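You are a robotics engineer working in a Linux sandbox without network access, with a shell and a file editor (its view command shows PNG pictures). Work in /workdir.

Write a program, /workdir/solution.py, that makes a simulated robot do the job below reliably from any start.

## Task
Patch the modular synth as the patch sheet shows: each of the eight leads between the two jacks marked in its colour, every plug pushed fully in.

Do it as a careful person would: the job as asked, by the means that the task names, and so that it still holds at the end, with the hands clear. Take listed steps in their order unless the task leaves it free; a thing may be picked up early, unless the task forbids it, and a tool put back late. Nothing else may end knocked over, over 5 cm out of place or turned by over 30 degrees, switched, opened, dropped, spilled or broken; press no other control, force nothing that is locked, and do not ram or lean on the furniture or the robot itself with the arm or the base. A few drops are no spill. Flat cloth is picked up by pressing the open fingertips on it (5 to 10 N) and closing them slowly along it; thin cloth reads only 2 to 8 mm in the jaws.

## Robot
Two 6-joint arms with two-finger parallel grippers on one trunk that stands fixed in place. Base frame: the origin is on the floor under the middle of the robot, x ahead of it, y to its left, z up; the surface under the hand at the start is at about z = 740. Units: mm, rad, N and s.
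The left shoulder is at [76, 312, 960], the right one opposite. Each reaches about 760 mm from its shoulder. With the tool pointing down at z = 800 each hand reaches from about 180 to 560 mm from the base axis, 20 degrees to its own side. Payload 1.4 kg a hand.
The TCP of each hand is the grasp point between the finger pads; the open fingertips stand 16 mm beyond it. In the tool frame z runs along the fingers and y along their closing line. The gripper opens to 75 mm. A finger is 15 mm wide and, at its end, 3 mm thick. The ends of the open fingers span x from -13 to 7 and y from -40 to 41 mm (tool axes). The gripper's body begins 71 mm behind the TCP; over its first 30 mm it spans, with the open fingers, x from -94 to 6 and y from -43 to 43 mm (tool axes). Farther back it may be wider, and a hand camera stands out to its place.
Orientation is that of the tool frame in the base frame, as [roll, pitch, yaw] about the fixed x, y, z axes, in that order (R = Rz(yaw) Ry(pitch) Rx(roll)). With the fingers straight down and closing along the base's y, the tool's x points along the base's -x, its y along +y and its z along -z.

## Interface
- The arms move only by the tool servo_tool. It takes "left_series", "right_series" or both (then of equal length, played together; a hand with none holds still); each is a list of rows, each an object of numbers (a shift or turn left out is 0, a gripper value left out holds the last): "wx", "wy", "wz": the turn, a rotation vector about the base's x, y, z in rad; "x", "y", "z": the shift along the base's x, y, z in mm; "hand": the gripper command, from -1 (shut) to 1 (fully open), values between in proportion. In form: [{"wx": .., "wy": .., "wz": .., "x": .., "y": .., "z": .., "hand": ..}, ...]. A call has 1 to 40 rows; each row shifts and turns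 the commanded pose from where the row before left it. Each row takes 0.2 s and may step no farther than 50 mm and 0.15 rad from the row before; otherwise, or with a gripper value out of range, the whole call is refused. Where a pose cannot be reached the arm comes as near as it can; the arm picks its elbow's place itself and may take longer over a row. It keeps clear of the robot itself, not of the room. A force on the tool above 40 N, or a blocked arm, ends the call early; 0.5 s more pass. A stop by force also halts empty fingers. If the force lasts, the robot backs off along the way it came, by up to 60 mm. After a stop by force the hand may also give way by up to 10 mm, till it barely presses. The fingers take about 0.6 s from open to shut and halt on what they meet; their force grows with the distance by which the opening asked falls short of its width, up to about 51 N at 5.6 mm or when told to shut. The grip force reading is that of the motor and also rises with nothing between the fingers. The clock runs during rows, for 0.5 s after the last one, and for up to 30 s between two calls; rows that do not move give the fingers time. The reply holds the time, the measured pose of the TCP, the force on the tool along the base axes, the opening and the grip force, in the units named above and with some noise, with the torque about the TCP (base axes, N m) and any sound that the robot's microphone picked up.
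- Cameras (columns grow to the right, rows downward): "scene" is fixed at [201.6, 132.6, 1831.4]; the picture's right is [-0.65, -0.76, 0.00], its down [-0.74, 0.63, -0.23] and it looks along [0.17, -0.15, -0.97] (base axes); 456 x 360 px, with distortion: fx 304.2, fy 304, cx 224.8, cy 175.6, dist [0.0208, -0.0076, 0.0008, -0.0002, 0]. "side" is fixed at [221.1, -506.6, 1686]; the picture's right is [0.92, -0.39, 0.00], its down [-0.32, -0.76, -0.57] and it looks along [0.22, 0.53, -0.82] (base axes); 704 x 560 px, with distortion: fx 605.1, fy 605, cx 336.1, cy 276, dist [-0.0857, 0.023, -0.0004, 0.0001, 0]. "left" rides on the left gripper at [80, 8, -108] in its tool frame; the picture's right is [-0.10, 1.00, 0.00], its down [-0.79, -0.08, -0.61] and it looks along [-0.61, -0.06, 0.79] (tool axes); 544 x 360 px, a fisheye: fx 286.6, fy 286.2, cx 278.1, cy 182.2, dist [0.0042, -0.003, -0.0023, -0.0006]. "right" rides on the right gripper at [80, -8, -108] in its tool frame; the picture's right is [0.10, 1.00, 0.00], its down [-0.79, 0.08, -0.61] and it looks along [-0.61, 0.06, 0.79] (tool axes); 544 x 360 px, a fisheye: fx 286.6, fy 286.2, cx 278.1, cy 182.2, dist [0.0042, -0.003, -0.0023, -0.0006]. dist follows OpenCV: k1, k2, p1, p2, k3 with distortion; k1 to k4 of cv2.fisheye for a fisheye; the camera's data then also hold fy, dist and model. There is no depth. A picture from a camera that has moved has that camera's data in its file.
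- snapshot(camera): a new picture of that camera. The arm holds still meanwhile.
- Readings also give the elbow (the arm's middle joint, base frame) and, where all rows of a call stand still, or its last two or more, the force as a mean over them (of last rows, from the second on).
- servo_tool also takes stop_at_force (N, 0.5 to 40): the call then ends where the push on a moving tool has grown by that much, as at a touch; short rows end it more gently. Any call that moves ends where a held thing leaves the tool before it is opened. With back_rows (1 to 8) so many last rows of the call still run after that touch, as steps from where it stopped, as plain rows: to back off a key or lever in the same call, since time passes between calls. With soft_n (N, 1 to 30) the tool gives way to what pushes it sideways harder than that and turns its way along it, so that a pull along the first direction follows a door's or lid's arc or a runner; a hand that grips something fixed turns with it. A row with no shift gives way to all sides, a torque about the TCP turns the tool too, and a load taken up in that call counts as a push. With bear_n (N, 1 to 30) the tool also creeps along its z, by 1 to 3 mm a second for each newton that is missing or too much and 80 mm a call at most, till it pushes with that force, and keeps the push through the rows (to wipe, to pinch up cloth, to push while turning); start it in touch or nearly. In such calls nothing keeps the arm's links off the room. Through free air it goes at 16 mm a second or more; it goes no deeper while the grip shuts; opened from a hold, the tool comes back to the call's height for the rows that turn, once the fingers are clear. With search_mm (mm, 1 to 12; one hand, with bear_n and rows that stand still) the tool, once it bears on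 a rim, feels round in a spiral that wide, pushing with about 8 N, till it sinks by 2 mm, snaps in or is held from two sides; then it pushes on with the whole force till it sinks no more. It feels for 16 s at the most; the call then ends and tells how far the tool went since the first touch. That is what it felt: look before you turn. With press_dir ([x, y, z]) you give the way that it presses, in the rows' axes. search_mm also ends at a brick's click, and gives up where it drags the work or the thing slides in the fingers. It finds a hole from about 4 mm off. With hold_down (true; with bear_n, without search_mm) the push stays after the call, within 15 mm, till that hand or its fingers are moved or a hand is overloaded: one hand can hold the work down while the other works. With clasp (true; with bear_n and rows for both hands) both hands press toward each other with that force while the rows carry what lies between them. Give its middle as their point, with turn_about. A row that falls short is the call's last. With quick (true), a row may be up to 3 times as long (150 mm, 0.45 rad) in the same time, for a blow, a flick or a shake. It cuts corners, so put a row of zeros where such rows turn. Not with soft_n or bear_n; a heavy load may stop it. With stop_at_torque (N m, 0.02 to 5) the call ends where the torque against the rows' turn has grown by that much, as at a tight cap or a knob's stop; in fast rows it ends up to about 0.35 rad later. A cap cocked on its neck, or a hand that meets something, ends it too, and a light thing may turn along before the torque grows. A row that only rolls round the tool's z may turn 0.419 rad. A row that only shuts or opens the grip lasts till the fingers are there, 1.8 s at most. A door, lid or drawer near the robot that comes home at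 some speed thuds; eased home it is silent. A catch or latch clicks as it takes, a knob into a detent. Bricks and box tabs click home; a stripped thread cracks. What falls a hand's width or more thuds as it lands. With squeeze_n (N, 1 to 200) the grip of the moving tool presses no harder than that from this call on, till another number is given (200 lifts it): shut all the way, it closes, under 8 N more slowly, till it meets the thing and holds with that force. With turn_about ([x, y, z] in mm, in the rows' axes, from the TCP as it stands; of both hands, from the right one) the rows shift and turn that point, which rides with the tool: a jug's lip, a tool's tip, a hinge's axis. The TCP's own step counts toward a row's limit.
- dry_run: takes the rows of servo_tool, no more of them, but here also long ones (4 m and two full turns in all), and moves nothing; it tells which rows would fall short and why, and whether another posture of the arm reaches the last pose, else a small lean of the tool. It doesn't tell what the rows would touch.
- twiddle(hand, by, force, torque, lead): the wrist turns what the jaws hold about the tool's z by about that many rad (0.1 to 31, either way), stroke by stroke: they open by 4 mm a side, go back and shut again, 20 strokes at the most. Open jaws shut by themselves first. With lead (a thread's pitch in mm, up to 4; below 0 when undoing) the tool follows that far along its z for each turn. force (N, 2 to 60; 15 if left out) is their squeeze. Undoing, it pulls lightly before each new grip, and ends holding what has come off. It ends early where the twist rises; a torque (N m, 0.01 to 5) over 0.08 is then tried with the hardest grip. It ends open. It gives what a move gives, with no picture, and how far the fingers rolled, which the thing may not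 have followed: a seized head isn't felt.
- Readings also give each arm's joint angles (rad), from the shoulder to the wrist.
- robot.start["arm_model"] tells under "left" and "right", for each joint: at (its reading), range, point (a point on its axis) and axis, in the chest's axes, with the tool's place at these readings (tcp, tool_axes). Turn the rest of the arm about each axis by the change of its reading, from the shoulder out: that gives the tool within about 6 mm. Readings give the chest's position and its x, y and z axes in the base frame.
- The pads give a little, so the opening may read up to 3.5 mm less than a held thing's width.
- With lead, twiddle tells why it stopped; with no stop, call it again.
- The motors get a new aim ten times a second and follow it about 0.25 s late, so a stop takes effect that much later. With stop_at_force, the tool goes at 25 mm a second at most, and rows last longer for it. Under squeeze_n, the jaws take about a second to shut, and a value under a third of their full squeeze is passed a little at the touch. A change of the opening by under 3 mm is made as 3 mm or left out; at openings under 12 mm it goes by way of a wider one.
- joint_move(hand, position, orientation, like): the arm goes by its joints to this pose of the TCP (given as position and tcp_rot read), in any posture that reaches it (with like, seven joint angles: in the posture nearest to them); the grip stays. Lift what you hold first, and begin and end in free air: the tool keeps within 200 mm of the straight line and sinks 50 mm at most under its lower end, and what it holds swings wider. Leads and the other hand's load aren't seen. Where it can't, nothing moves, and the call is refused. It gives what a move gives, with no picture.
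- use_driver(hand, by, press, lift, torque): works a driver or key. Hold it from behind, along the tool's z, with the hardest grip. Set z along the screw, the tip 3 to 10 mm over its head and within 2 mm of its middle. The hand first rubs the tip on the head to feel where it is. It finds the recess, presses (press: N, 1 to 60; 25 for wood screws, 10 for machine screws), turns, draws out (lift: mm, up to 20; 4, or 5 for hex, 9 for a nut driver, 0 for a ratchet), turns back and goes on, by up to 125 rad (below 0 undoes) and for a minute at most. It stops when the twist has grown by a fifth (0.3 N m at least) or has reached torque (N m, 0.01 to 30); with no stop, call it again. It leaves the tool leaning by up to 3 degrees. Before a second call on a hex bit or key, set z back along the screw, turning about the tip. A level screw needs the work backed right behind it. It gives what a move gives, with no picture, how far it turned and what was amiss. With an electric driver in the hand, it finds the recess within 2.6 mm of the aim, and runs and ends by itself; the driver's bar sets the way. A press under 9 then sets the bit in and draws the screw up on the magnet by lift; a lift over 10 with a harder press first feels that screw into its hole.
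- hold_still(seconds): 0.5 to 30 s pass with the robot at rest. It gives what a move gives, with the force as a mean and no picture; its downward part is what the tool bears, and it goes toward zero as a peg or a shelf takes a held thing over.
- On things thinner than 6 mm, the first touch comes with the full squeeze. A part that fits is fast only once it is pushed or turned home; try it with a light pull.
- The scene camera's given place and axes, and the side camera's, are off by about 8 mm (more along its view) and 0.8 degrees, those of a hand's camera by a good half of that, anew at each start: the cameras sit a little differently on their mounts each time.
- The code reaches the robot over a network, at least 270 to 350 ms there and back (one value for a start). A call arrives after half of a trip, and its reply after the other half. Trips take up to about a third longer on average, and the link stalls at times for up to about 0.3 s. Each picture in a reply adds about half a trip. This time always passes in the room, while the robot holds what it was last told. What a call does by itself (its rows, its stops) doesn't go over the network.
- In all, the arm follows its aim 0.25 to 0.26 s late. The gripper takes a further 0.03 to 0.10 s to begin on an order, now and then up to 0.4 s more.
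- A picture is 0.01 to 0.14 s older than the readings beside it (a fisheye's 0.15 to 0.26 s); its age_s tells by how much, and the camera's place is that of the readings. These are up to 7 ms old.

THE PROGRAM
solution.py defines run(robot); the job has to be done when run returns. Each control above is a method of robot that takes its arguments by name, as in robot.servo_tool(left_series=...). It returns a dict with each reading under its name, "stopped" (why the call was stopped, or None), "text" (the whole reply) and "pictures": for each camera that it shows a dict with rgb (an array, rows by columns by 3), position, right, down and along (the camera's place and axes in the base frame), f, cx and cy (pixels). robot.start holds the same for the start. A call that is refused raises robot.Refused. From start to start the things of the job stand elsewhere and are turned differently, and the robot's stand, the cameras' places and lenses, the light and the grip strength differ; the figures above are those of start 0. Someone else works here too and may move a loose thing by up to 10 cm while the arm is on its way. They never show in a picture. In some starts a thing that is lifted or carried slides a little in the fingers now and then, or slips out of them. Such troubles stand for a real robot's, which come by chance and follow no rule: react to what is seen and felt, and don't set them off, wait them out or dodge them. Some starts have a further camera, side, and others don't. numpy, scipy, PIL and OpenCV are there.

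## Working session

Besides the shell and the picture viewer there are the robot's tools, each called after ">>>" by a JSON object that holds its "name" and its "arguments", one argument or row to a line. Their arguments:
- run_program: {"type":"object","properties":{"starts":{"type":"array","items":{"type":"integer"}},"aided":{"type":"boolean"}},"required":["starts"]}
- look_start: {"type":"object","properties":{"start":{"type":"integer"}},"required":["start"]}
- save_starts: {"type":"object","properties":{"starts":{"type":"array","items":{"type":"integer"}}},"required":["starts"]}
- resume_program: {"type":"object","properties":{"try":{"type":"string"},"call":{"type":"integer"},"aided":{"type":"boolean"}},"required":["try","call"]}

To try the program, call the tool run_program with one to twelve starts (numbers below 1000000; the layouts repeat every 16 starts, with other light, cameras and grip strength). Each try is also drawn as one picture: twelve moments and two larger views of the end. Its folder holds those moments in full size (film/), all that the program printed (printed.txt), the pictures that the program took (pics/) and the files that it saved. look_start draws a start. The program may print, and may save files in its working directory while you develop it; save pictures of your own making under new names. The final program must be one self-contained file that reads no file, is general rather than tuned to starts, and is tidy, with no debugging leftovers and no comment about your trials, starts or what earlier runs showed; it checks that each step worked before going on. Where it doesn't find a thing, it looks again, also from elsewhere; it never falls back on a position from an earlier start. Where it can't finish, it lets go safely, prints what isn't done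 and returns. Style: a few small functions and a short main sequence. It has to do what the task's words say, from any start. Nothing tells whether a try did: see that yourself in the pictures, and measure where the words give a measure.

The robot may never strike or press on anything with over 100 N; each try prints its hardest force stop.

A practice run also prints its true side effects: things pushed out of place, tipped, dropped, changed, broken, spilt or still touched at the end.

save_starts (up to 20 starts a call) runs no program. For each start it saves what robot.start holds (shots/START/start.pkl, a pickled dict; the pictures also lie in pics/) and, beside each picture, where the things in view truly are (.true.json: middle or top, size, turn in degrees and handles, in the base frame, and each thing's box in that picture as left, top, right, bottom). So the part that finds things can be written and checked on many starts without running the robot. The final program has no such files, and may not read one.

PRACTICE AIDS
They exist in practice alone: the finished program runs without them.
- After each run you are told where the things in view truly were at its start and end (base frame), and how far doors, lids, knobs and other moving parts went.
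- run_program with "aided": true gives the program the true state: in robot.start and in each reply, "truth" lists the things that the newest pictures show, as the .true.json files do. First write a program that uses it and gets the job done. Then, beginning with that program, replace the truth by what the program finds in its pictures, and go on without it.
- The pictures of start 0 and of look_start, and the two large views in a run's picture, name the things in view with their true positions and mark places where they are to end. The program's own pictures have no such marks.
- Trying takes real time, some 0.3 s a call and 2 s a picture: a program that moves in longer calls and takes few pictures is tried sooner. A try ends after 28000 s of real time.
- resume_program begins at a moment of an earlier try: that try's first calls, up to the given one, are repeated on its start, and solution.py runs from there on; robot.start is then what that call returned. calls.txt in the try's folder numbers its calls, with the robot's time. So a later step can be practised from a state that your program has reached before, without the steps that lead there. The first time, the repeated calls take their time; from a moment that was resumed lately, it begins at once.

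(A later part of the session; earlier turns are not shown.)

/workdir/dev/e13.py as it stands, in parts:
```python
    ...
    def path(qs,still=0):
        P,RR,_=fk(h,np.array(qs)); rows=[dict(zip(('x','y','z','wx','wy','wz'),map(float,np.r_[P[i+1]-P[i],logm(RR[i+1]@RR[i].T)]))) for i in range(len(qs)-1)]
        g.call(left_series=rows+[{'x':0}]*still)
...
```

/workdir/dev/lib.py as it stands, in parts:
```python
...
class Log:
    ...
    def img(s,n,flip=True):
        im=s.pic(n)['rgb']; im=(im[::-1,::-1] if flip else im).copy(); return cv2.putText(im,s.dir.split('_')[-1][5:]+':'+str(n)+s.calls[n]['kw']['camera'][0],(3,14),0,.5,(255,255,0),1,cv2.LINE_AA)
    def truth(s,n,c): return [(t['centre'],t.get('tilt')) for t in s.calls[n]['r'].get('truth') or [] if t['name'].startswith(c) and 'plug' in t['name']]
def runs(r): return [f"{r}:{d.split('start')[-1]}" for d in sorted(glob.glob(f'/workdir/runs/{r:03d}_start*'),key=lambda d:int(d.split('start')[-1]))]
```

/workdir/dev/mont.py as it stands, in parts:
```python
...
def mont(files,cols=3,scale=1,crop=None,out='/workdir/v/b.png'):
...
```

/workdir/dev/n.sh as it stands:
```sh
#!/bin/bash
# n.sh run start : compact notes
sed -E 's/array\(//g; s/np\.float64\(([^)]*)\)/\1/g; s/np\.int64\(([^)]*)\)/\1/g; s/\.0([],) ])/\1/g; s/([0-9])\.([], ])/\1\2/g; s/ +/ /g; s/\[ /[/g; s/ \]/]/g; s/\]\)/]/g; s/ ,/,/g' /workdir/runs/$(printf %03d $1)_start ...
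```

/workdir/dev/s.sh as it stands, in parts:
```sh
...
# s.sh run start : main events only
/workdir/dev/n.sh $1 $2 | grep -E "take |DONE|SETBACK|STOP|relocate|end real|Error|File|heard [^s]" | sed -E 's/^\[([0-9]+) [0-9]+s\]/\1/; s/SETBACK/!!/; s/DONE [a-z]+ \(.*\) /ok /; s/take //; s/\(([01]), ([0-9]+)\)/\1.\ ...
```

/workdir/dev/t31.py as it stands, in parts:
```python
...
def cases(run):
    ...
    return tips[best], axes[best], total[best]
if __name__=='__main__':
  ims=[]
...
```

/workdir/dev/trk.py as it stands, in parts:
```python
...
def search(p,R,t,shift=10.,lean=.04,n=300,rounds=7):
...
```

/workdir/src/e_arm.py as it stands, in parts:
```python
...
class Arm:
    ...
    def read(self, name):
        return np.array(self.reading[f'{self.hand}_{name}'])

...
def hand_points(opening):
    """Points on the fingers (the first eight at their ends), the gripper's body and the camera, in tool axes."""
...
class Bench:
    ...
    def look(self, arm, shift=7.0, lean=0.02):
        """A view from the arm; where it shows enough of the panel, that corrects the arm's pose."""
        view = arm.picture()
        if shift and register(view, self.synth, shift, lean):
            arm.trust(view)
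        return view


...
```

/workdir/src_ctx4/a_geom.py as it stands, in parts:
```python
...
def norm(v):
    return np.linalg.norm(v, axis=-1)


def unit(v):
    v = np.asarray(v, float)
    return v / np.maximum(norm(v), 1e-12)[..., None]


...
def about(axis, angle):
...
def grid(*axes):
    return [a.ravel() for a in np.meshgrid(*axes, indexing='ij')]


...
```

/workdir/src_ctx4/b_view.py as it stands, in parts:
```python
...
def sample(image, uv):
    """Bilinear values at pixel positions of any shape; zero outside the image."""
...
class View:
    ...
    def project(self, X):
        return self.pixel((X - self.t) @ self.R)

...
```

View /workdir/runs/021_start0/film.png

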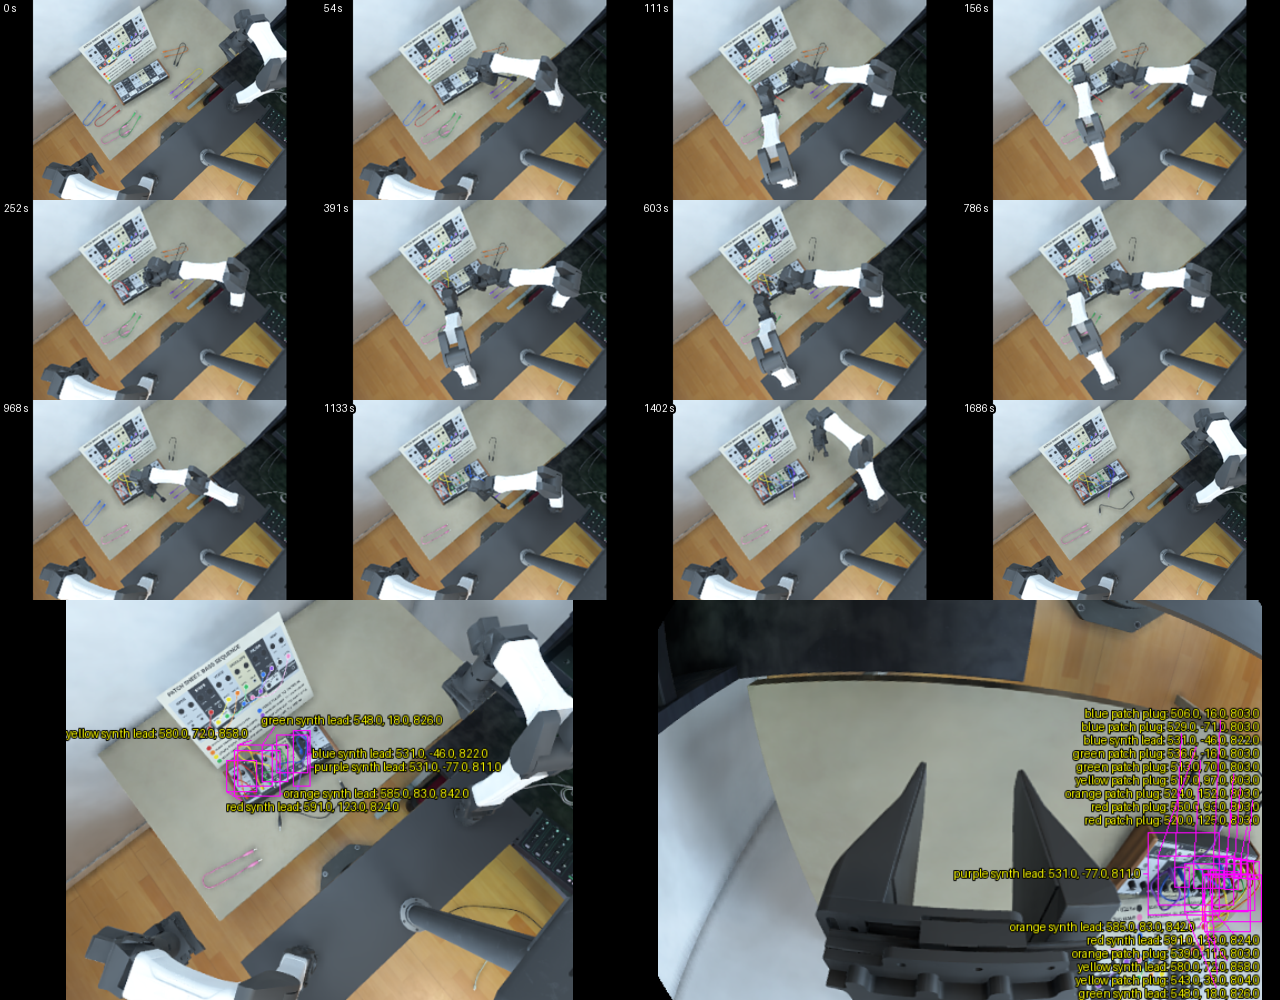

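```bash
cd /workdir/dev; cat > ins.py <<'E'
import sys,re,subprocess,glob
run=int(sys.argv[1])
for d in sorted(glob.glob(f'/workdir/runs/{run:03d}_start*'),key=lambda d:int(d.split('start')[-1])):
    s=d.split('start')[-1]
    if len(sys.argv)>2 and s not in sys.argv[2:]: continue
    T=subprocess.run(['/workdir/dev/n.sh',str(run),s],capture_output=True,text=True).stdout.split('\n')
    cur=None
    for l in T:
        m=re.match(r'\[(\d+) \d+s\] (\w+) ?(.*)',l)
        if not m: continue
        n,k,r=m.groups()
        if k=='take': cur=dict(n=n,what=r.replace('(','').replace(')','').replace(', ','.').replace('left','L').replace('right','R'),pecks=0,push=0,p2=0,up=0,last='')
        if cur is None: continue
        if k=='opening': cur['op']=r.split()[0]; cur['sl']=float(re.search(r'slant (\S+)',r).group(1))
        if k=='plan': cur['lean']=float(re.search(r'lean (\S+)',r).group(1))
        if k=='held': cur['held']=r.split()[:3]; cur['met']=[min(map(int,re.findall(r'\d+',x))) for x in re.findall(r'\[(.*?)\]',r)]
        if k=='side': cur['side']=r.split()[:3]
        if k=='push' and cur['last']=='hover': cur['pecks']+=1
        if k=='push':
            cur['p2' if cur['up'] else 'push']+=1; cur['felt']=r.split('felt')[1].split(']')[0].split()[-1]
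        if k=='upright': cur['up']=r
        cur['last']=k
        if k in('DONE','SETBACK'):
            if 'held' in cur: print(s,cur['n'],cur['what'],cur['op'],'sl%.0f>%.0f'%(cur['sl'],cur['lean']),'H',*cur['held'],*cur['met'],'S',*cur.get('side',[]),'pk',cur['pecks'],'up',cur['up'],cur['p2'],'F',cur.get('felt'),r.split()[-1])
            cur=None
E
python ins.py 21
```

```text
0 36 red L 1.2 8.3 sl53>54 H -0.5 0.5 0.59 201 147 S 3 1.5 0.55 pk 1 up 20.0 5 F 21.7 True
0 105 red L 0.1 8.5 sl47>49 H -0.2 0.5 0.49 227 119 S 4 1.5 0.48 pk 1 up 20.0 4 F 16.3 True
0 165 yellow R 1.4 8.1 sl52>52 H -2.7 -1 0.55 106 220 S 5.75 0 0.44 pk 1 up 26.0 2 F 7.6 True
0 226 yellow L 0.2 8.5 sl47>55 H -1.1 0.4 0.35 215 140 S -3 7.5 0.46 pk 1 up 20.0 6 F 26.6 True
0 290 orange R 1.5 8.7 sl52>51 H -2 -0.2 0.73 98 215 S 2.25 -1.5 0.42 pk 1 up 20.0 7 F 26.3 True
0 360 orange L 0.0 8.5 sl56>56 H -1 0.4 0.44 191 100 S 0.25 6 0.57 pk 7 up 0 0 F 12.3 found
0 499 orange L 0.0 8.5 sl47>50 H -3.3 0.5 0.52 206 107 S 5.25 3 0.72 pk 1 up 20.0 4 F 16.7 True
0 562 green L 1.6 8.3 sl56>53 H -2 0.5 0.55 137 199 S 4.75 3 0.51 pk 1 up 20.0 5 F 23.1 True
0 649 green R 0.3 8.5 sl47>49 H -0.6 -0.2 0.27 0 209 S -1.25 1.5 0.3 pk 1 up 26.0 4 F 18.3 True
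0 714 blue L 1.8 8.5 sl52>52 H 0.4 0.4 0.54 90 199 S 2 0 0.52 pk 1 up 26.0 5 F 19.2 True
0 780 blue R 0.5 8.3 sl53>54 H -0.1 -0.1 0.5 129 205 S -4.5 1.5 0.27 pk 1 up 20.0 4 F 11.2 True
0 847 purple R 1.9 8.3 sl52>54 H -0.2 -0.4 0.63 159 158 S 3.5 4.5 0.32 pk 1 up 20.0 7 F 26 True
1 36 red L 1.2 8.5 sl52>52 H 1.2 0.3 0.56 205 156 S 3.25 0 0.56 pk 1 up 20.0 4 F 15.5 True
1 107 red R 0.1 8.5 sl46>46 H 0.7 1.4 0.41 82 214 S 4 0 0.06 pk 1 up 26.0 0 F 2.7 False
1 161 yellow R 1.4 8.5 sl55>54 H -0.9 -0.7 0.55 0 212 S 3.5 3 0.32 pk 1 up 20.0 4 F 17.6 True
1 226 yellow L 0.2 8.5 sl56>54 H -0.9 0.4 0.36 216 171 S 0 0 0.62 pk 1 up 20.0 13 F 14.2 True
1 319 orange R 1.5 8.5 sl53>53 H -1.9 -0.6 0.63 0 221 S 4.25 0 0.5 pk 1 up 20.0 9 F 32 True
1 463 green L 1.6 8.5 sl56>53 H -1.2 0.6 0.3 121 204 S 3 1.5 0.44 pk 1 up 26.0 12 F 14.4 True
1 565 green L 0.3 8.5 sl60>53 H 1.2 -1.4 0.28 203 161 S 3 -3 0.48 pk 5 up 20.0 6 F 23.9 True
1 717 blue L 1.8 8.5 sl55>55 H -6.6 0.4 0.41 0 195 S -8.75 0 0.15 pk 0 up 0 0 F None held
1 819 purple R 1.9 8.5 sl56>54 H -1.2 -0.6 0.59 153 0 S 8 1.5 0.03 pk 7 up 20.0 5 F 16.7 True
1 991 purple R 0.7 8.5 sl47>47 H -0.8 -0.1 0.44 179 104 S 7 0 0.02 pk 7 up 0 0 F 15 found
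1 1126 purple R 0.7 8.5 sl47>51 H -0 -0.8 0.47 183 214 S -0.25 4.5 0.39 pk 1 up 20.0 4 F 17.1 True
1 1190 black R 1.10 8.5 sl56>53 H -1.3 -0.6 0.67 141 95 S 4.75 -3 0.42 pk 1 up 20.0 4 F 15.5 True
1 1309 black R 0.8 7.8 sl53>53 H -1.3 -0.9 0.57 173 207 S 4.5 -3 0.24 pk 7 up 20.0 4 F 13.4 True
1 1481 pink L 1.11 8.5 sl52>52 H 1.5 0.5 0.16 0 157 S 2 3 0.22 pk 4 up 44.0 4 F 12.5 True
1 1610 pink R 0.6 8.5 sl47>47 H 0.1 -0.3 0.35 0 96 S pk 0 up 0 0 F None seen
1 1644 pink R 0.6 7.8 sl60>54 H -0.1 -0.8 0.4 96 204 S 6.75 -1.5 0.19 pk 7 up 0 0 F 10.5 found
1 1793 pink L 0.6 8.5 sl47>47 H -3.7 -1.5 0.12 130 189 S pk 0 up 0 0 F None seen
2 36 red L 1.2 8.2 sl56>54 H 0.5 0.5 0.68 169 149 S 4 0 0.37 pk 1 up 20.0 4 F 15.7 True
2 137 yellow R 1.4 8.6 sl55>54 H -1.7 -0.6 0.56 113 220 S 3.5 4.5 0.46 pk 1 up 26.0 7 F 24.4 True
2 209 yellow R 0.2 8 sl50>53 H -2.1 -0.2 0.52 82 221 S -2 7.5 0.49 pk 3 up 26.0 9 F 30.4 True
2 336 orange R 1.5 8.5 sl55>55 H -0.7 -0.4 0.57 117 204 S 3.75 1.5 0.52 pk 1 up 20.0 4 F 15 True
2 464 orange L 0.0 7.9 sl47>54 H -2 0.3 0.39 204 98 S -2.75 7.5 0.34 pk 4 up 20.0 0 F 2.1 False
2 573 green L 1.6 8.4 sl55>53 H -0.7 0.6 0.62 123 188 S 3.75 0 0.38 pk 1 up 20.0 4 F 16.7 True
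2 765 purple R 1.9 8.2 sl52>54 H -0.7 -0.3 0.57 163 150 S 3 1.5 0.47 pk 1 up 20.0 4 F 14.9 True
2 829 purple R 0.7 8.5 sl50>50 H 0.9 -0.2 0.45 175 195 S 0 0 0.58 pk 1 up 20.0 6 F 25.8 True
2 893 black R 1.10 8.2 sl60>55 H -0.5 -0.6 0.63 157 132 S 4.25 -1.5 0.57 pk 1 up 20.0 4 F 18.4 True
2 980 black R 0.8 8.2 sl47>49 H 0.6 0.2 0.6 178 182 S -4.25 1.5 0.41 pk 1 up 20.0 3 F 8.2 True
3 36 red L 1.2 8.6 sl56>54 H -0.5 0.6 0.57 199 168 S 4.25 0 0.63 pk 1 up 20.0 5 F 18.3 True
3 111 yellow R 1.4 8.6 sl59>54 H 0.5 -0.2 0.64 76 218 S 5.5 -3 0.28 pk 1 up 32.0 3 F 13 True
3 177 yellow L 0.2 8.4 sl49>48 H -0.6 0.3 0.51 217 167 S 3.25 -1.5 0.57 pk 1 up 20.0 5 F 20.1 True
3 243 orange R 1.5 8.6 sl56>54 H -0.2 -0.2 0.63 121 219 S 3 0 0.45 pk 1 up 26.0 3 F 8.4 True
3 308 orange L 0.0 8.4 sl53>53 H -2.1 0.1 0.59 191 111 S -0.5 0 0.71 pk 1 up 20.0 10 F 32.9 False
3 395 green L 1.6 8.6 sl56>53 H -2.1 0.6 0.61 130 202 S 4.5 1.5 0.43 pk 1 up 20.0 4 F 14.9 True
3 461 green L 0.3 8.6 sl53>54 H -0.5 0.4 0.46 191 164 S -0.5 1.5 0.6 pk 1 up 20.0 5 F 16.8 True
3 546 blue R 1.8 8.6 sl59>56 H 6.4 -0.3 0.57 163 167 S 0 3 0.41 pk 1 up 20.0 19 F 33.2 False
3 680 blue L 0.5 8.4 sl56>54 H 0.9 0.6 0.51 170 182 S 4.75 -1.5 0.24 pk 3 up 20.0 13 F 8.1 True
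3 868 black R 1.10 7.6 sl53>53 H -1.9 0.3 0.72 176 136 S 8.5 0 0.53 pk 1 up 20.0 6 F 19.2 True
```

```bash
cd /workdir/dev; cat > seg.sh <<'E'
#!/bin/bash
# seg.sh run start from to [grep]
/workdir/dev/n.sh $1 $2 | awk -v a=$3 -v b=$4 '{n=substr($1,2)+0; if(n>=a&&n<=b) print}' | sed -E 's/^\[([0-9]+) [0-9]+s\]/\1/; s/(\.[0-9])[0-9]/\1/g' | grep -E "${5:-.}" | cut -c1-170
E
cat > pv.py <<'E'
from lib import *
# pv.py run:start n,n,n [cols] [scale] : logged pictures ; n@x/y/z/r crops round a point
L=Log(sys.argv[1]); ims=[]; sc=float(sys.argv[3]) if len(sys.argv)>3 and 0 else 1
for w in sys.argv[2].split(','):
    n=int(w); n=min(L.snaps,key=lambda m:abs(m-n)); im=L.img(n)
    if len(sys.argv)>5:
        x0,y0,x1,y1=map(int,sys.argv[5].split(',')); im=cv2.putText(im[y0:y1,x0:x1].copy(),str(n),(2,10),0,.35,(255,255,0))
    ims.append(im)
mont(ims,int(sys.argv[3]) if len(sys.argv)>3 else 3,float(sys.argv[4]) if len(sys.argv)>4 else 1)
E
chmod +x seg.sh; ./seg.sh 21 0 360 425; python pv.py 21:0 386,387,393,396,398,400,412,414 4 2 190,110,350,250
```

```text
360 met [166, 149]
360 found orange [([462, 12, 778], -159, 41, 0.6)] [([540, 11, 803], 1), ([463, 10, 775], 58)]
360 take orange left (0, 0)
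362 met 130
364 closer [-0.2 -0.5 -0] 4.1 0.8
366 closer [-0.4 -1.4 -0.0] 2.4 0.8
368 down 1.7 -1.1 [0.8 0.5 0.6]
369 down -2.1 0.6 [-3.3 3.1 0.6]
371 opening 8.5 tip [20.4 0 24.2] slant 56 cost 2.7 way [0.7 -0.1 -0.6]
372 plan (0, 0) left az -17.2 lean 54 cost 0.5
384 held -1 0.4 0.4 [203, 203, 191] [100, 100, 101, 101]
384 side 0.2 6 0.5 tilt 8 [([540, 11, 803], 1), ([529, 149, 833], 14)]
384 plan (0, 0) left az -17.2 lean 56 cost 2.1
386 hover [0.8 -0.1 5.2]
388 hover [0.3 0.1 2.4]
391 push 142 [-0.5 0.3 -1.1] cmd [0 0 -4.5] felt [2.5 -2.2 2.6] [([527, 151, 815], 12)]
393 push 144 [-0.6 0.4 -2.0] cmd [0 0 -9] felt [5 -1.2 4.5] [([528, 150, 814], 12)]
395 push 140 [-1.2 0.7 -3.4] cmd [0 0 -13.5] felt [6.2 -2.2 7.1] [([528, 150, 813], 12)]
401 hover [-0.8 0.7 -1.4]
403 hover [-0.1 0.5 1.5]
406 push 158 [-1.5 0.2 -0.1] cmd [0 0 -4.5] felt [0.8 -0.8 5.3] [([526, 150, 816], 13)]
408 push 148 [-2.0 -0.1 -0.0] cmd [0 0 -9] felt [-3.9 0.6 15.6] [([525, 150, 816], 13)]
414 hover [0.8 -0.1 0.1]
416 hover [-1.9 0.9 2.1]
418 hover [-0.5 -0.1 4.2]
420 hover [-1.4 0.3 2.2]
423 push 144 [-1.5 0.3 -0.5] cmd [0 0 -4.5] felt [0 0.7 4.5] [([526, 151, 816], 12)]
425 push 141 [-2.4 0.4 -0.5] cmd [0 0 -9] felt [2.4 0.2 7.9] [([527, 150, 816], 12)]
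```

View /workdir/v/b.png

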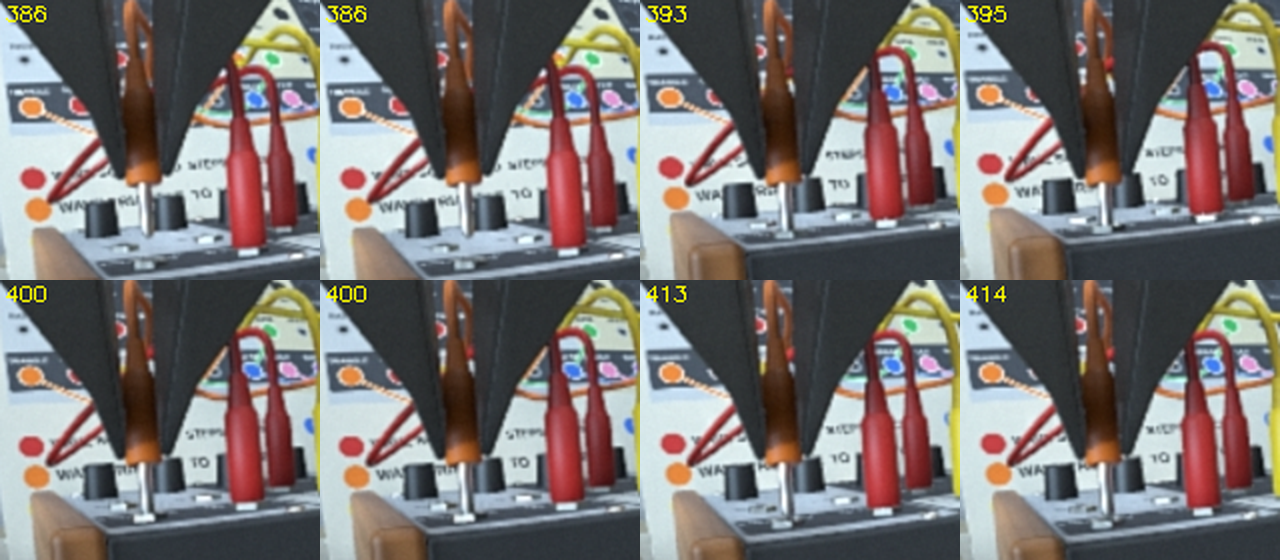

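```bash
cd /workdir/dev; cat > t32.py <<'E'
from t31 import *
import os
def surface(views, poses, tip, axis, ray, level=0.25, neutral=.4, lengths=(1,3,5,7,9,11), asides=(-2.7,-1,1,2.7)):
    depth, swing = grid(np.arange(-10, 10, 0.25), np.radians(np.arange(-27, 28, 1.5)))
    tips, axes = tip + np.outer(depth, ray), about(1, swing) @ axis
    length, aside = grid(lengths, asides)
    images = [view.rgb / view.rgb.mean() for view in views]
    out=[]
    for i, (view, (p, R)) in enumerate(zip(views[1:], poses), 1):
        window = np.ix_(*[np.clip(np.arange(-60, 60) + int(c), 0, size - 1) for c, size in zip(view.project(p + R @ tip)[::-1], view.grey.shape)])
        change = np.min([np.abs(images[i] - np.median(images[i][window] / (earlier[window] + 1e-3)) * earlier).mean(2) for earlier in images[:i]], axis=0)
        change = np.minimum(change / level, 1) - neutral
        for finger in np.swapaxes(hand_points(9)[:64].reshape(-1, 2, 4, 3), 0, 1):
            hull = cv2.convexHull(view.project(p + finger.reshape(-1, 3) @ R.T).round().astype(np.int32))
            cv2.polylines(cv2.fillConvexPoly(change, hull, 0), [hull], True, 0, 2)
        ends, ways = p + tips @ R.T, axes @ R.T
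        across = unit(np.cross(ways, ends - view.t))
        X = ends[:, None] - length[:, None] * ways[:, None] + aside[:, None] * across[:, None]
        out.append(sample(change, view.project(X)) @ np.sign(2 - np.abs(aside)) / (len(aside)/2))
    return depth,swing,tips,axes,np.mean(out,0)
def load(run):
    f=f'/tmp/cases{run}.pk'
    if not os.path.exists(f):
        C=[c for r in runs(run) for c in cases(r)]
        for c in C:
            for v in c['side']+c['own']: v.rgb=v.rgb.astype(np.uint8); v.grey=v.grey.astype(np.float16); v.clear=None; v.picture=dict(v.picture,rgb=v.rgb)
        pickle.dump(C,open(f,'wb'))
    C=pickle.load(open(f,'rb'))
    return C
if __name__=='__main__':
  E=[]
  for c in load(21):
    if not c['T'] or not c['side'][0].met: continue
    for v in c['side']: v.rgb=v.rgb.astype(np.float32)
    p,R=c['poses'][-1]; ah=unit(R[:,2]*[1,1,0]); ray=unit(c['tip']-c['mount'][0])
    d,sw,tips,axes,S=surface(c['side'],c['poses'],c['tip'],c['axis0'],ray)
    tilt=lambda a: np.degrees(np.arcsin(-(R@a)@ah))
    o=[tilt(c['axis0'])]+[tilt(axes[(S-w*(sw/.35)**2).argmax()]) for w in (0.25,.1,0)]
    i=S.argmax(); v=c['side'][-1]; look=unit(c['hole']+[0,0,25]-v.t)
    print(c['run'],c['n'],c['colour'],np.round(o,1),'T',c['T'][-1][1],'lat %.0f'%np.degrees(R[2,1]),'q %.2f d %.1f'%(S.max(),d[i]),'dist %.0f el %.0f az %.0f'%(norm(c['hole']-v.t),np.degrees(np.arcsin(-look[2])),np.degrees(np.arccos(unit(look*[1,1,0])@ah))))
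    for v in c['side']: v.rgb=None
E
python t32.py
```

```text
21:0 63 red [-0.2  1.3  1.3  4.3] T 1 lat -0 q 0.56 d 2.8 dist 320 el 19 az 74
21:0 130 red [-0.3  1.2  1.2  1.2] T 1 lat 0 q 0.48 d 4.0 dist 327 el 23 az 83
21:0 191 yellow [0.2 0.2 0.2 0.2] T 4 lat 0 q 0.44 d 5.8 dist 329 el 23 az 74
21:0 251 yellow [ 0.1  7.6 10.6 10.6] T 12 lat -0 q 0.51 d -3.2 dist 318 el 20 az 77
21:0 317 orange [-0.1 -1.6 -1.6 -4.6] T 3 lat 0 q 0.42 d 2.5 dist 330 el 22 az 77
21:0 384 orange [ 2.1  8.1 11.1 12.6] T 14 lat 0 q 0.62 d -0.2 dist 322 el 24 az 75
21:0 525 orange [0.3 3.3 3.3 3.3] T 3 lat -0 q 0.73 d 5.2 dist 327 el 18 az 75
21:0 588 green [2.1 5.1 5.1 9.6] T 3 lat -0 q 0.52 d 4.2 dist 330 el 24 az 76
21:0 674 green [-0.3  1.2  2.7  2.7] T 1 lat -0 q 0.30 d -1.5 dist 325 el 24 az 77
21:0 741 blue [0. 0. 0. 3.] T 2 lat 0 q 0.52 d 1.8 dist 330 el 25 az 76
21:0 805 blue [ 0.2  1.7  4.7 22.7] T 0 lat -0 q 0.31 d -7.8 dist 330 el 23 az 78
21:1 67 red [0.7 0.7 0.7 2.2] T 1 lat -0 q 0.56 d 3.0 dist 330 el 23 az 75
21:1 131 red [ -0.2  -0.2  -3.2 -27.2] T 41 lat -0 q 0.13 d 5.5 dist 316 el 21 az 76
21:1 189 yellow [0.5 3.5 3.5 3.5] T 1 lat -0 q 0.32 d 3.5 dist 334 el 24 az 74
21:1 252 yellow [2.5 2.5 4.  4. ] T 7 lat 0 q 0.62 d 0.0 dist 331 el 22 az 78
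21:1 345 orange [-0.3 -0.3 -0.3 -0.3] T 1 lat -0 q 0.50 d 4.2 dist 333 el 20 az 77
21:1 493 green [1.9 3.4 3.4 4.9] T 2 lat -0 q 0.44 d 2.8 dist 335 el 23 az 76
21:1 591 green [6.1 3.1 3.1 3.1] T 1 lat 0 q 0.49 d 3.0 dist 332 el 28 az 81
21:1 746 blue [  0.7   0.7  -2.3 -15.8] T 9 lat 2 q 0.16 d -7.2 dist 327 el 23 az 73
21:2 63 red [1.3 1.3 1.3 1.3] T 1 lat -0 q 0.37 d 4.0 dist 325 el 22 az 77
21:2 164 yellow [ 2.2  6.7  8.2 11.2] T 2 lat 0 q 0.49 d 3.0 dist 323 el 26 az 77
21:2 233 yellow [-0.1  7.4  8.9 11.9] T 11 lat -0 q 0.54 d -2.5 dist 335 el 24 az 78
21:2 363 orange [1.9 3.4 6.4 6.4] T 2 lat -0 q 0.53 d 3.5 dist 322 el 25 az 74
21:2 488 orange [-0.1  7.4 10.4 17.9] T 21 lat -0 q 0.41 d -3.8 dist 329 el 22 az 76
21:2 600 green [2.3 2.3 2.3 2.3] T 1 lat 0 q 0.38 d 3.8 dist 329 el 23 az 77
21:3 63 red [1.8 1.8 1.8 1.8] T 1 lat -0 q 0.63 d 4.2 dist 331 el 16 az 74
21:3 140 yellow [ 3.8  0.8  0.8 -2.2] T 3 lat -1 q 0.29 d 5.8 dist 330 el 23 az 73
21:3 202 yellow [-0.2 -1.7 -1.7 -1.7] T 2 lat -0 q 0.57 d 3.2 dist 329 el 21 az 75
21:3 272 orange [1.9 1.9 0.4 0.4] T 2 lat 0 q 0.45 d 3.2 dist 328 el 23 az 77
21:3 331 orange [-0.4 -0.4 -0.4 -0.4] T 1 lat 0 q 0.71 d -0.5 dist 332 el 22 az 73
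21:3 422 green [1.9 3.4 4.9 4.9] T 2 lat 0 q 0.44 d 4.2 dist 325 el 23 az 76
21:3 486 green [0.2 1.7 1.7 1.7] T 1 lat 0 q 0.60 d -0.5 dist 329 el 23 az 79
21:3 576 blue [ 5.8  8.8 10.3 14.8] T 13 lat 0 q 0.43 d -0.8 dist 329 el 23 az 74
21:3 705 blue [ 2.   0.5 -1.  -5.5] T 3 lat -0 q 0.25 d 5.2 dist 329 el 22 az 80
```

```bash
cd /workdir/dev; F="found|closer|down|opening|SETB|STOP|met|reloc"; ./seg.sh 21 1 107 120 "$F"; echo; ./seg.sh 21 0 921 956 "$F"; echo; ./seg.sh 21 1 1276 1322 "$F"; echo; ./seg.sh 21 2 637 681 "$F"; echo; ./seg.sh 21 3 661 673 "$F"; python - <<'E'
from lib import *
ims=[]
for r,ns in (('21:1',(111,113,117)),('21:0',(925,927,931)),('21:1',(1280,1282,1285)),('21:2',(641,643,645))):
    L=Log(r)
    for n in ns: ims.append(L.img(min(L.snaps,key=lambda m:abs(m-n)))[:300,:][:, 60:480] if 0 else cv2.putText(L.img(min(L.snaps,key=lambda m:abs(m-n)))[60:300,90:450].copy(),f'{r} {n}',(3,12),0,.4,(255,255,0)))
mont(ims,3,1.1)
E
```

```text
107 met [112, 147]
107 found red [([456, -39, 744], -74, 31, 0.6), ([483, 98, 772], 56, -9, 0.5)] [([540, 36, 803], 1), ([451, -48, 745], 90)]
110 met 124
112 closer [-0.5 -6.7 -4.1] 18.9 0.9
114 closer [0.5 0.5 0.5] 1.1 0.8
116 down 12.6 0.4 [-1.5 2.6 12.2]
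118 opening 8.5 tip [7.1 -0 38.4] slant 45.6 cost 3.9 way [0.4 0.5 -0.7]

921 met [114, 127]
921 found purple [([515, -104, 814], 46, 72, 0.6)] []
923 met 0
925 closer [-0.8 2.4 -4.1] 3.0 0.7
927 closer [-0.9 1.4 1.2] 1.3 0.7
929 down 3.2 -0.3 [-1.8 0 -0.6]
930 down -0.5 0.3 [-0.4 -0.2 -0.9]
931 down -5.2 -0.6 [-1.7 -0.2 2.2]
933 opening 0 tip [21.9 0 26.8] slant 46.9 cost 3.0 way [0.8 0.3 0.2]
933 SETBACK purple the plug was missed
939 met [119, 123]
939 found purple [([514, -105, 818], 102, 88, 0.5)] []
941 met 175
943 closer [-1.4 0.3 -6.6] 0.9 0.8
945 closer [-0.1 0.2 0.0] 1.0 0.8
947 down 0.3 -0.0 [-1.1 -0.2 1.4]
948 down -3.1 0.4 [-2.3 -0.4 0.2]
950 opening 0 tip [19.6 -0 27.8] slant 46.7 cost 2.1 way [0.8 0.4 0.0]
950 SETBACK purple the plug was missed
956 met [125, 125]
956 found purple [([524, -99, 805], 40, 59, 0.6)] []
956 SETBACK purple no plug can be reached

1276 met [171, 110]
1276 found black [([422, -45, 754], 130, 30, 0.5)] []
1278 met 81
1280 closer [0.4 0.5 0.4] 0.7 0.6
1282 closer [0.3 -0.4 0.2] 0.0 0.7
1284 down 7.0 3.0 [-8.7 -1.8 13.4]
1285 down 6.7 2.5 [-16.7 -4.2 23.1]
1287 opening 0 tip [16.0 -0 32.3] slant 55.3 cost 1.2 way [0.6 -0.0 -0.7]
1287 SETBACK black the plug was missed
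1293 met [174, 109]
1293 found black [([427, -42, 755], 128, 30, 0.5)] []
1295 met 90
1297 closer [0.9 -1.2 0.9] 1.6 0.5
1299 closer [-0.6 0.5 -0.5] 0.1 0.6
1301 down 7.8 -0.4 [-11.2 -3.4 17]
1303 opening 0 tip [15.3 0 33.2] slant 55.4 cost 1.0 way [0.6 -0.0 -0.7]
1303 SETBACK black the plug was missed
1309 met [172, 112]
1309 found black [([436, -36, 755], 118, 33, 0.5)] []
1311 met 84
1313 closer [0.5 -0.5 0.6] 0.4 0.4
1315 closer [0.2 -0.0 0.2] 0.6 0.5
1317 down 5.3 0.3 [-9.4 -2.3 8.7]
1318 down 4.0 0.7 [-11.7 -2 10.1]
1320 opening 7.8 tip [16 -0 30.4] slant 52.7 cost 0.8 way [0.7 -0.1 -0.6]

637 met [145, 170]
637 found green [([438, 43, 748], 129, 61, 0.5)] [([426, 37, 755], 51), ([533, -12, 803], 1)]
639 met 144
641 closer [-3.9 0.8 -1.6] 0.3 0.6
643 closer [-0 0.2 0.1] 1.4 0.6
645 down 39.6 -30.0 [-2.3 -2.8 0.8]
647 opening 0 tip [6.6 0 108.3] slant 36.1 cost 0.3 way [0.6 -0.6 -0.4]
647 SETBACK green the plug was missed
653 met [160, 162]
653 found green [([439, 38, 743], 163, 47, 0.8)] [([426, 37, 755], 51), ([533, -12, 803], 1)]
656 met 0
658 closer [-14.2 4.5 -10.1] 0.7 0.4
660 closer [-0.0 -0.0 -0.0] 0.9 0.6
663 down 257.3 47.8 [0.2 -0.4 0]
665 opening 0 tip [-102.9 -0 263.4] slant 41.7 cost 0.2 way [0.7 -0.2 -0.6]
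665 SETBACK green the plug was missed
669 met [164, 163]
669 found green [([442, 38, 738], 161, 47, 0.8)] [([426, 37, 755], 51), ([533, -12, 803], 1)]
672 met 0
674 closer [-14.5 3.9 -10.1] 2.6 0.4
676 closer [-0.1 -0.1 -0.0] 0.7 0.6
679 down 257.9 69.6 [0.2 -0.8 -0.7]
681 opening 0 tip [-105.1 -0 268.3] slant 42 cost 0.2 way [0.7 -0.1 -0.6]
681 SETBACK green the plug was missed

661 met [0, 115]
661 found blue [([377, 41, 744], -151, 35, 0.5)] [([350, 18, 746], 77), ([525, -28, 812], 4)]
664 met 0
666 closer [-20.1 -19.0 -13.9] 1.2 0.9
668 closer [-0.0 -1.4 -0.2] 2.2 0.9
670 down 16.1 7.9 [5 11.7 32]
671 down 15.5 8.8 [4.4 12.1 37.1]
673 STOP stopped in row 1 (left hand): the force on the tool passed its limit at 42 N (the readings are from after the stop); the commanded pose is now the mea
673 opening 13.6 tip [5.5 -0 39.7] slant 46.8 cost 0.1 way [0.4 0.2 -0.8]
673 SETBACK blue the plug was missed
```

View /workdir/v/b.png

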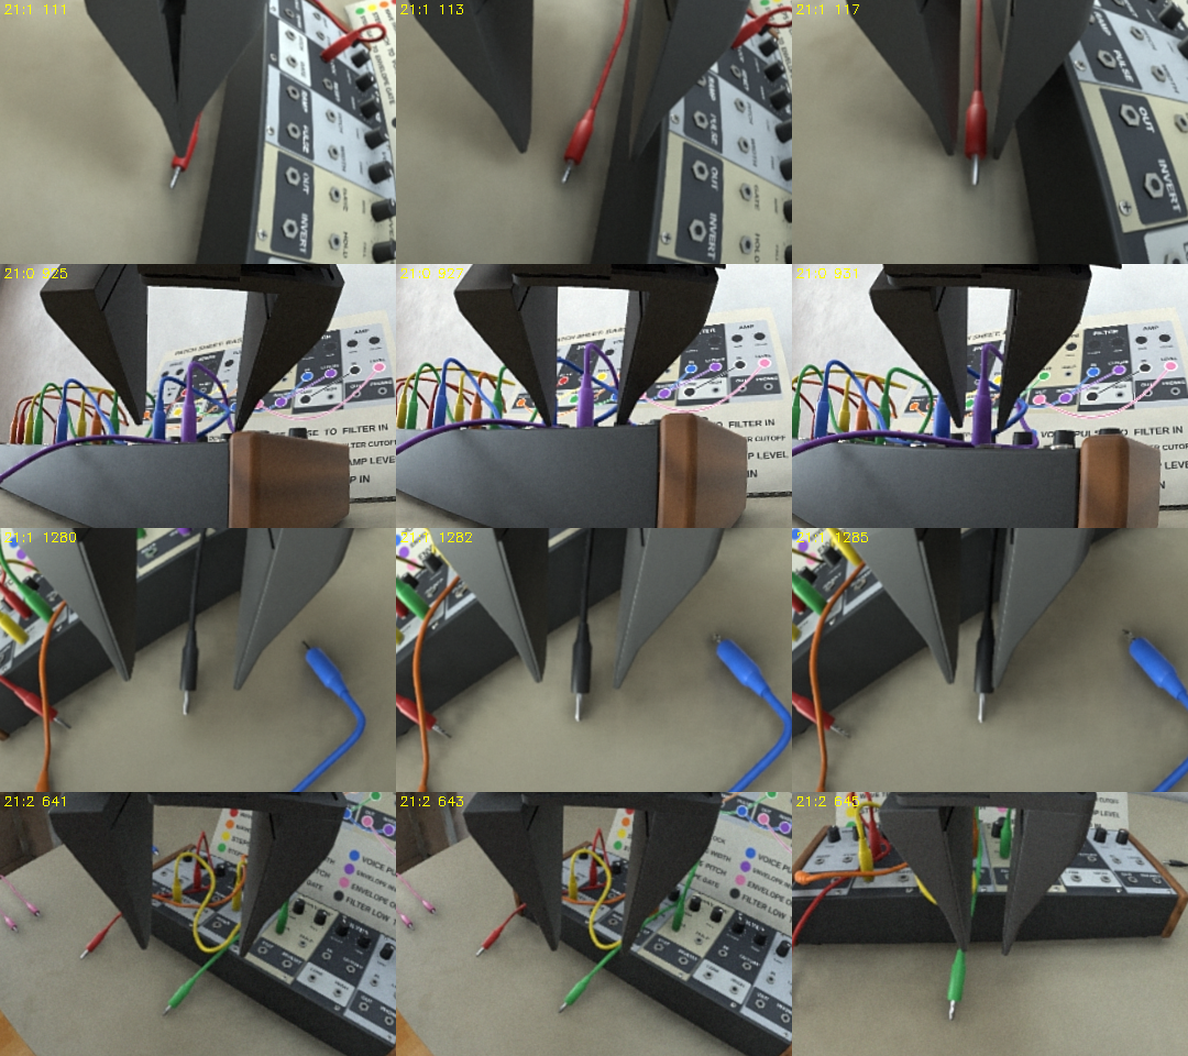

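```bash
cd /workdir/dev; python - <<'E'
from lib import *
import re
L=Log('21:2')
for n in (638,640,642,644,654,655,657): print(n,L.calls[n]['name'],L.calls[n]['r']['text'][:330].replace('\n',' '),'\n')
for r in runs(21):
    L=Log(r); T=open(L.dir+'/notes.txt').read()
    for m in re.finditer(r'\[(\d+) \d+s\] found (\w+) (.*)',T):
        n=int(m.group(1)); ms=[k for k in L.looks if n-5<k<=n and L.looks[k]['caller']=='sight']
        if len(ms)<2: continue
        f=re.findall(r'array\(\[(.*?)\]\), (-?\d+), (-?\d+), ([\d.]+)',m.group(3)); tr=[t for k in ms for t in L.truth(k,m.group(2)) if t[0][2]<800]
        P=np.array(eval(f[0][0])) if f else None
        X=np.array(tr[0][0],float) if tr else P
        if X is None: print(r,n,m.group(2),'none'); continue
        a,b=[L.looks[k] for k in ms[-2:]]
        print(r,n,m.group(2),a['hand'][0],a['met'],b['met'],'ang %.0f'%np.degrees(np.arccos(unit(X-a['t'])@unit(X-b['t']))),'d %.0f %.0f'%(norm(X-a['t']),norm(X-b['t'])),X.astype(int).tolist(),(P-X).astype(int).tolist() if f and tr else '-', (f[0][2],f[0][3]) if f else '',90-tr[0][1] if tr else '')
E
```

```text
638 servo_tool time: 946.8 left_position: [317.6, 124.4, 993.1] left_tcp_rot: [-3.14, -0.073, 3.105] left_force: [-0.1, -0.5, -0.7] left_moment: [-0.02, -0.01, -0.03] left_opening: 16.3 left_grip_force: 0.1 left_joint angles: [0.515, 0.363, 0.0, 1.358, 1.485, 1.536, 0.476] left_elbow: [159.0, 244.0, 1207.0] right_position: [384.3, -17.5, 918.1 

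640 servo_tool time: 949.0 left_position: [317.6, 124.4, 993.2] left_tcp_rot: [-3.14, -0.073, 3.105] left_force: [0.1, -0.2, -0.4] left_moment: [0.0, -0.01, -0.03] left_opening: 16.3 left_grip_force: 0.2 left_joint angles: [0.515, 0.363, 0.0, 1.358, 1.485, 1.536, 0.478] left_elbow: [159.0, 244.0, 1207.0] right_position: [383.9, -17.2, 917.6] r 

642 servo_tool time: 951.1 left_position: [317.7, 124.3, 993.2] left_tcp_rot: [-3.14, -0.073, 3.105] left_force: [0.8, -1.1, 0.3] left_moment: [-0.03, -0.04, -0.04] left_opening: 16.3 left_grip_force: 0.1 left_joint angles: [0.515, 0.363, 0.0, 1.356, 1.485, 1.536, 0.478] left_elbow: [159.0, 244.0, 1207.0] right_position: [383.4, -18.3, 916.1]  

644 servo_tool time: 957.0 left_position: [317.7, 124.3, 993.3] left_tcp_rot: [-3.14, -0.071, 3.105] left_force: [1.2, 0.4, -0.3] left_moment: [-0.02, -0.08, 0.02] left_opening: 16.3 left_grip_force: 0.1 left_joint angles: [0.515, 0.363, 0.0, 1.356, 1.485, 1.536, 0.478] left_elbow: [159.0, 244.0, 1207.0] right_position: [401.7, 24.8, 830.9] ri 

654 servo_tool time: 968.5 left_position: [317.7, 124.3, 993.5] left_tcp_rot: [-3.14, -0.071, 3.105] left_force: [0.6, -1.4, 0.2] left_moment: [-0.04, 0.01, -0.01] left_opening: 16.3 left_grip_force: 0.0 left_joint angles: [0.515, 0.363, 0.0, 1.356, 1.485, 1.536, 0.478] left_elbow: [159.0, 244.0, 1207.0] right_position: [404.7, 27.2, 857.1] ri 

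655 servo_tool time: 969.9 left_position: [317.9, 123.5, 993.6] left_tcp_rot: [-3.14, -0.07, 3.105] left_force: [-1.4, -0.6, -0.1] left_moment: [0.01, 0.02, -0.01] left_opening: 0.0 left_grip_force: 36.6 left_joint angles: [0.517, 0.363, 0.0, 1.354, 1.485, 1.536, 0.48] left_elbow: [159.0, 244.0, 1207.0] left hand out of reach, approached as fa 

657 servo_tool time: 971.6 left_position: [317.9, 123.4, 993.7] left_tcp_rot: [-3.138, -0.07, 3.105] left_force: [0.1, 0.1, -0.8] left_moment: [0.01, 0.02, 0.0] left_opening: 44.2 left_grip_force: 0.1 left_joint angles: [0.517, 0.363, 0.0, 1.354, 1.485, 1.536, 0.478] left_elbow: [159.0, 244.0, 1207.0] left hand out of reach, approached as far  

21:0 105 red l 132 168 ang 35 d 251 271 [453, 75, 758] [1, 0, 1] ('48', '0.88') 47
21:0 226 yellow l 154 157 ang 35 d 244 265 [446, 26, 764] [0, 1, 3] ('56', '0.7') 42
21:0 360 orange l 166 149 ang 35 d 242 272 [463, 10, 775] [-1, 2, 3] ('41', '0.6') 32
21:0 499 orange l 0 172 ang 33 d 277 267 [455, 128, 759] [0, 1, 1] ('51', '0.79') 53
21:0 627 green r 129 169 ang 36 d 263 266 [430, 10, 756] -  43
21:0 649 green r 153 157 ang 37 d 248 261 [430, 10, 756] [1, 0, 3] ('42', '0.73') 43
21:0 780 blue r 113 146 ang 39 d 260 211 [411, -132, 754] [2, 0, 0] ('36', '0.93') 36
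21:0 921 purple r 114 127 ang 33 d 307 242 [515, -104, 814] - ('72', '0.63') 
21:0 939 purple r 119 123 ang 32 d 301 237 [514, -105, 818] - ('88', '0.59') 
21:0 956 purple r 125 125 ang 32 d 316 254 [524, -99, 805] - ('59', '0.64') 
21:0 958 black r 125 112 ang 26 d 292 251 [546, -280, 746] - ('0', '0.78') 
21:0 1054 pink r 0 131 ang 54 d 258 425 [265, -67, 752] - ('-1', '0.57') 
21:0 1062 pink r 0 134 ang 50 d 275 440 [264, -76, 746] - ('0', '0.54') 
21:0 1070 pink r 0 135 ang 51 d 268 436 [265, -73, 747] - ('-2', '0.57') 
21:1 107 red l 112 147 ang 29 d 318 298 [451, -48, 745] [5, 9, -1] ('31', '0.61') 0
21:1 226 yellow r 140 181 ang 37 d 257 257 [407, -3, 753] [2, -1, -1] ('34', '0.75') 30
21:1 400 orange r 130 180 ang 36 d 270 246 [452, -35, 776] [2, -4, 2] ('37', '0.68') 29
21:1 421 orange l 0 156 ang 36 d 252 243 [392, 92, 747] [5, -2, -3] ('-5', '0.68') -8
21:1 443 orange l 72 156 ang 34 d 258 251 [408, 90, 745] [3, -2, 2] ('3', '0.75') 0
21:1 565 green r 133 183 ang 35 d 268 258 [436, -43, 758] [1, -2, 4] ('42', '0.64') 49
21:1 991 purple r 137 164 ang 36 d 261 240 [406, -117, 756] - ('41', '0.8') 
21:1 1126 purple r 144 162 ang 36 d 266 251 [410, -113, 758] - ('47', '0.77') 
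21:1 1254 black none
21:1 1276 black r 171 110 ang 39 d 229 250 [422, -45, 754] - ('30', '0.58') 
21:1 1293 black r 174 109 ang 39 d 235 251 [427, -42, 755] - ('30', '0.58') 
21:1 1309 black r 172 112 ang 38 d 242 257 [436, -36, 755] - ('33', '0.51') 
21:1 1610 pink r 138 117 ang 37 d 261 240 [397, -150, 755] - ('38', '0.9') 
21:1 1644 pink r 133 167 ang 35 d 277 237 [417, -107, 758] - ('33', '0.9') 
21:1 1793 pink r 138 171 ang 35 d 267 251 [415, -81, 759] - ('51', '0.94') 
21:2 106 red l 129 155 ang 35 d 254 274 [463, 56, 774] [77, 44, 31] ('78', '0.58') 32
21:2 110 red l 131 153 ang 34 d 256 271 [463, 56, 774] -  32
21:2 131 red r 226 182 ang 49 d 206 331 [463, 56, 774] [82, 45, 29] ('65', '0.59') 32
21:2 135 red r 227 180 ang 48 d 205 332 [463, 56, 774] [81, 45, 28] ('86', '0.68') 32
21:2 137 yellow r 180 0 ang 48 d 257 260 [339, -192, 745] [-6, -2, 0] ('0', '0.86') 0
21:2 209 yellow l 143 139 ang 35 d 224 271 [440, 82, 752] [0, 0, 1] ('29', '0.85') 28
21:2 400 orange l 151 132 ang 34 d 247 268 [459, 3, 774] -  33
21:2 422 orange l 94 184 ang 35 d 253 237 [459, 3, 774] [1, 1, 1] ('29', '0.7') 33
21:2 442 orange l 0 150 ang 32 d 287 269 [439, 113, 752] -  29
21:2 464 orange l 85 160 ang 36 d 250 250 [439, 113, 752] [0, 0, 1] ('36', '0.81') 29
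21:2 637 green r 145 170 ang 35 d 268 282 [426, 37, 755] [12, 6, -7] ('61', '0.56') 39
21:2 653 green r 160 162 ang 0 d 230 230 [426, 37, 755] [13, 1, -12] ('47', '0.84') 39
21:2 669 green r 164 163 ang 0 d 230 230 [426, 37, 755] [16, 1, -17] ('47', '0.86') 39
21:2 693 blue l 0 80 ang 1 d 514 505 [605, 286, 745] [5, 3, 0] ('0', '0.54') 0
21:2 702 blue l 0 80 ang 21 d 492 251 [605, 286, 745] [5, 4, 0] ('-1', '0.98') 0
21:2 829 purple r 144 129 ang 36 d 269 248 [429, -70, 756] - ('41', '0.81') 
21:2 958 black none
21:2 980 black r 115 185 ang 31 d 313 283 [431, -11, 754] - ('41', '0.53') 
21:2 1051 pink l 0 148 ang 46 d 276 362 [280, 73, 742] - ('-11', '0.58') 
21:2 1057 pink l 0 144 ang 36 d 262 424 [281, -19, 749] - ('-13', '0.56') 
21:2 1063 pink l 0 146 ang 65 d 283 355 [281, 73, 743] - ('4', '0.63') 
21:3 100 red l 146 160 ang 31 d 298 280 [427, 22, 754] [112, 117, 48] ('32', '0.58') 34
21:3 104 red l 149 162 ang 30 d 296 277 [427, 22, 754] [104, 116, 52] ('80', '0.75') 34
21:3 108 red l 147 161 ang 31 d 296 279 [427, 22, 754] [108, 116, 48] ('81', '0.73') 34
21:3 111 yellow l 161 0 ang 56 d 317 262 [388, -93, 745] [-7, -5, 0] ('-1', '0.87') 0
21:3 177 yellow l 167 150 ang 35 d 239 258 [412, 64, 753] [1, 2, 2] ('31', '0.86') 33
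21:3 308 orange l 177 144 ang 37 d 217 251 [400, 90, 752] [1, 1, 1] ('29', '0.84') 29
21:3 461 green l 171 142 ang 36 d 244 267 [430, 33, 762] [3, 1, 2] ('43', '0.78') 43
21:3 661 blue r 0 115 ang 35 d 241 274 [350, 18, 746] [27, 23, -2] ('35', '0.51') 13
21:3 680 blue r 113 122 ang 36 d 241 277 [348, 20, 746] [1, 3, 2] ('11', '0.78') 13
21:3 856 purple r 0 0 ang 23 d 298 288 [399, 5, 741] - ('0', '0.88') 
21:3 939 black none
21:3 961 black none
21:3 983 black none
21:3 1005 black none
21:3 1027 black none
21:3 1049 black none
21:3 1176 pink none
```

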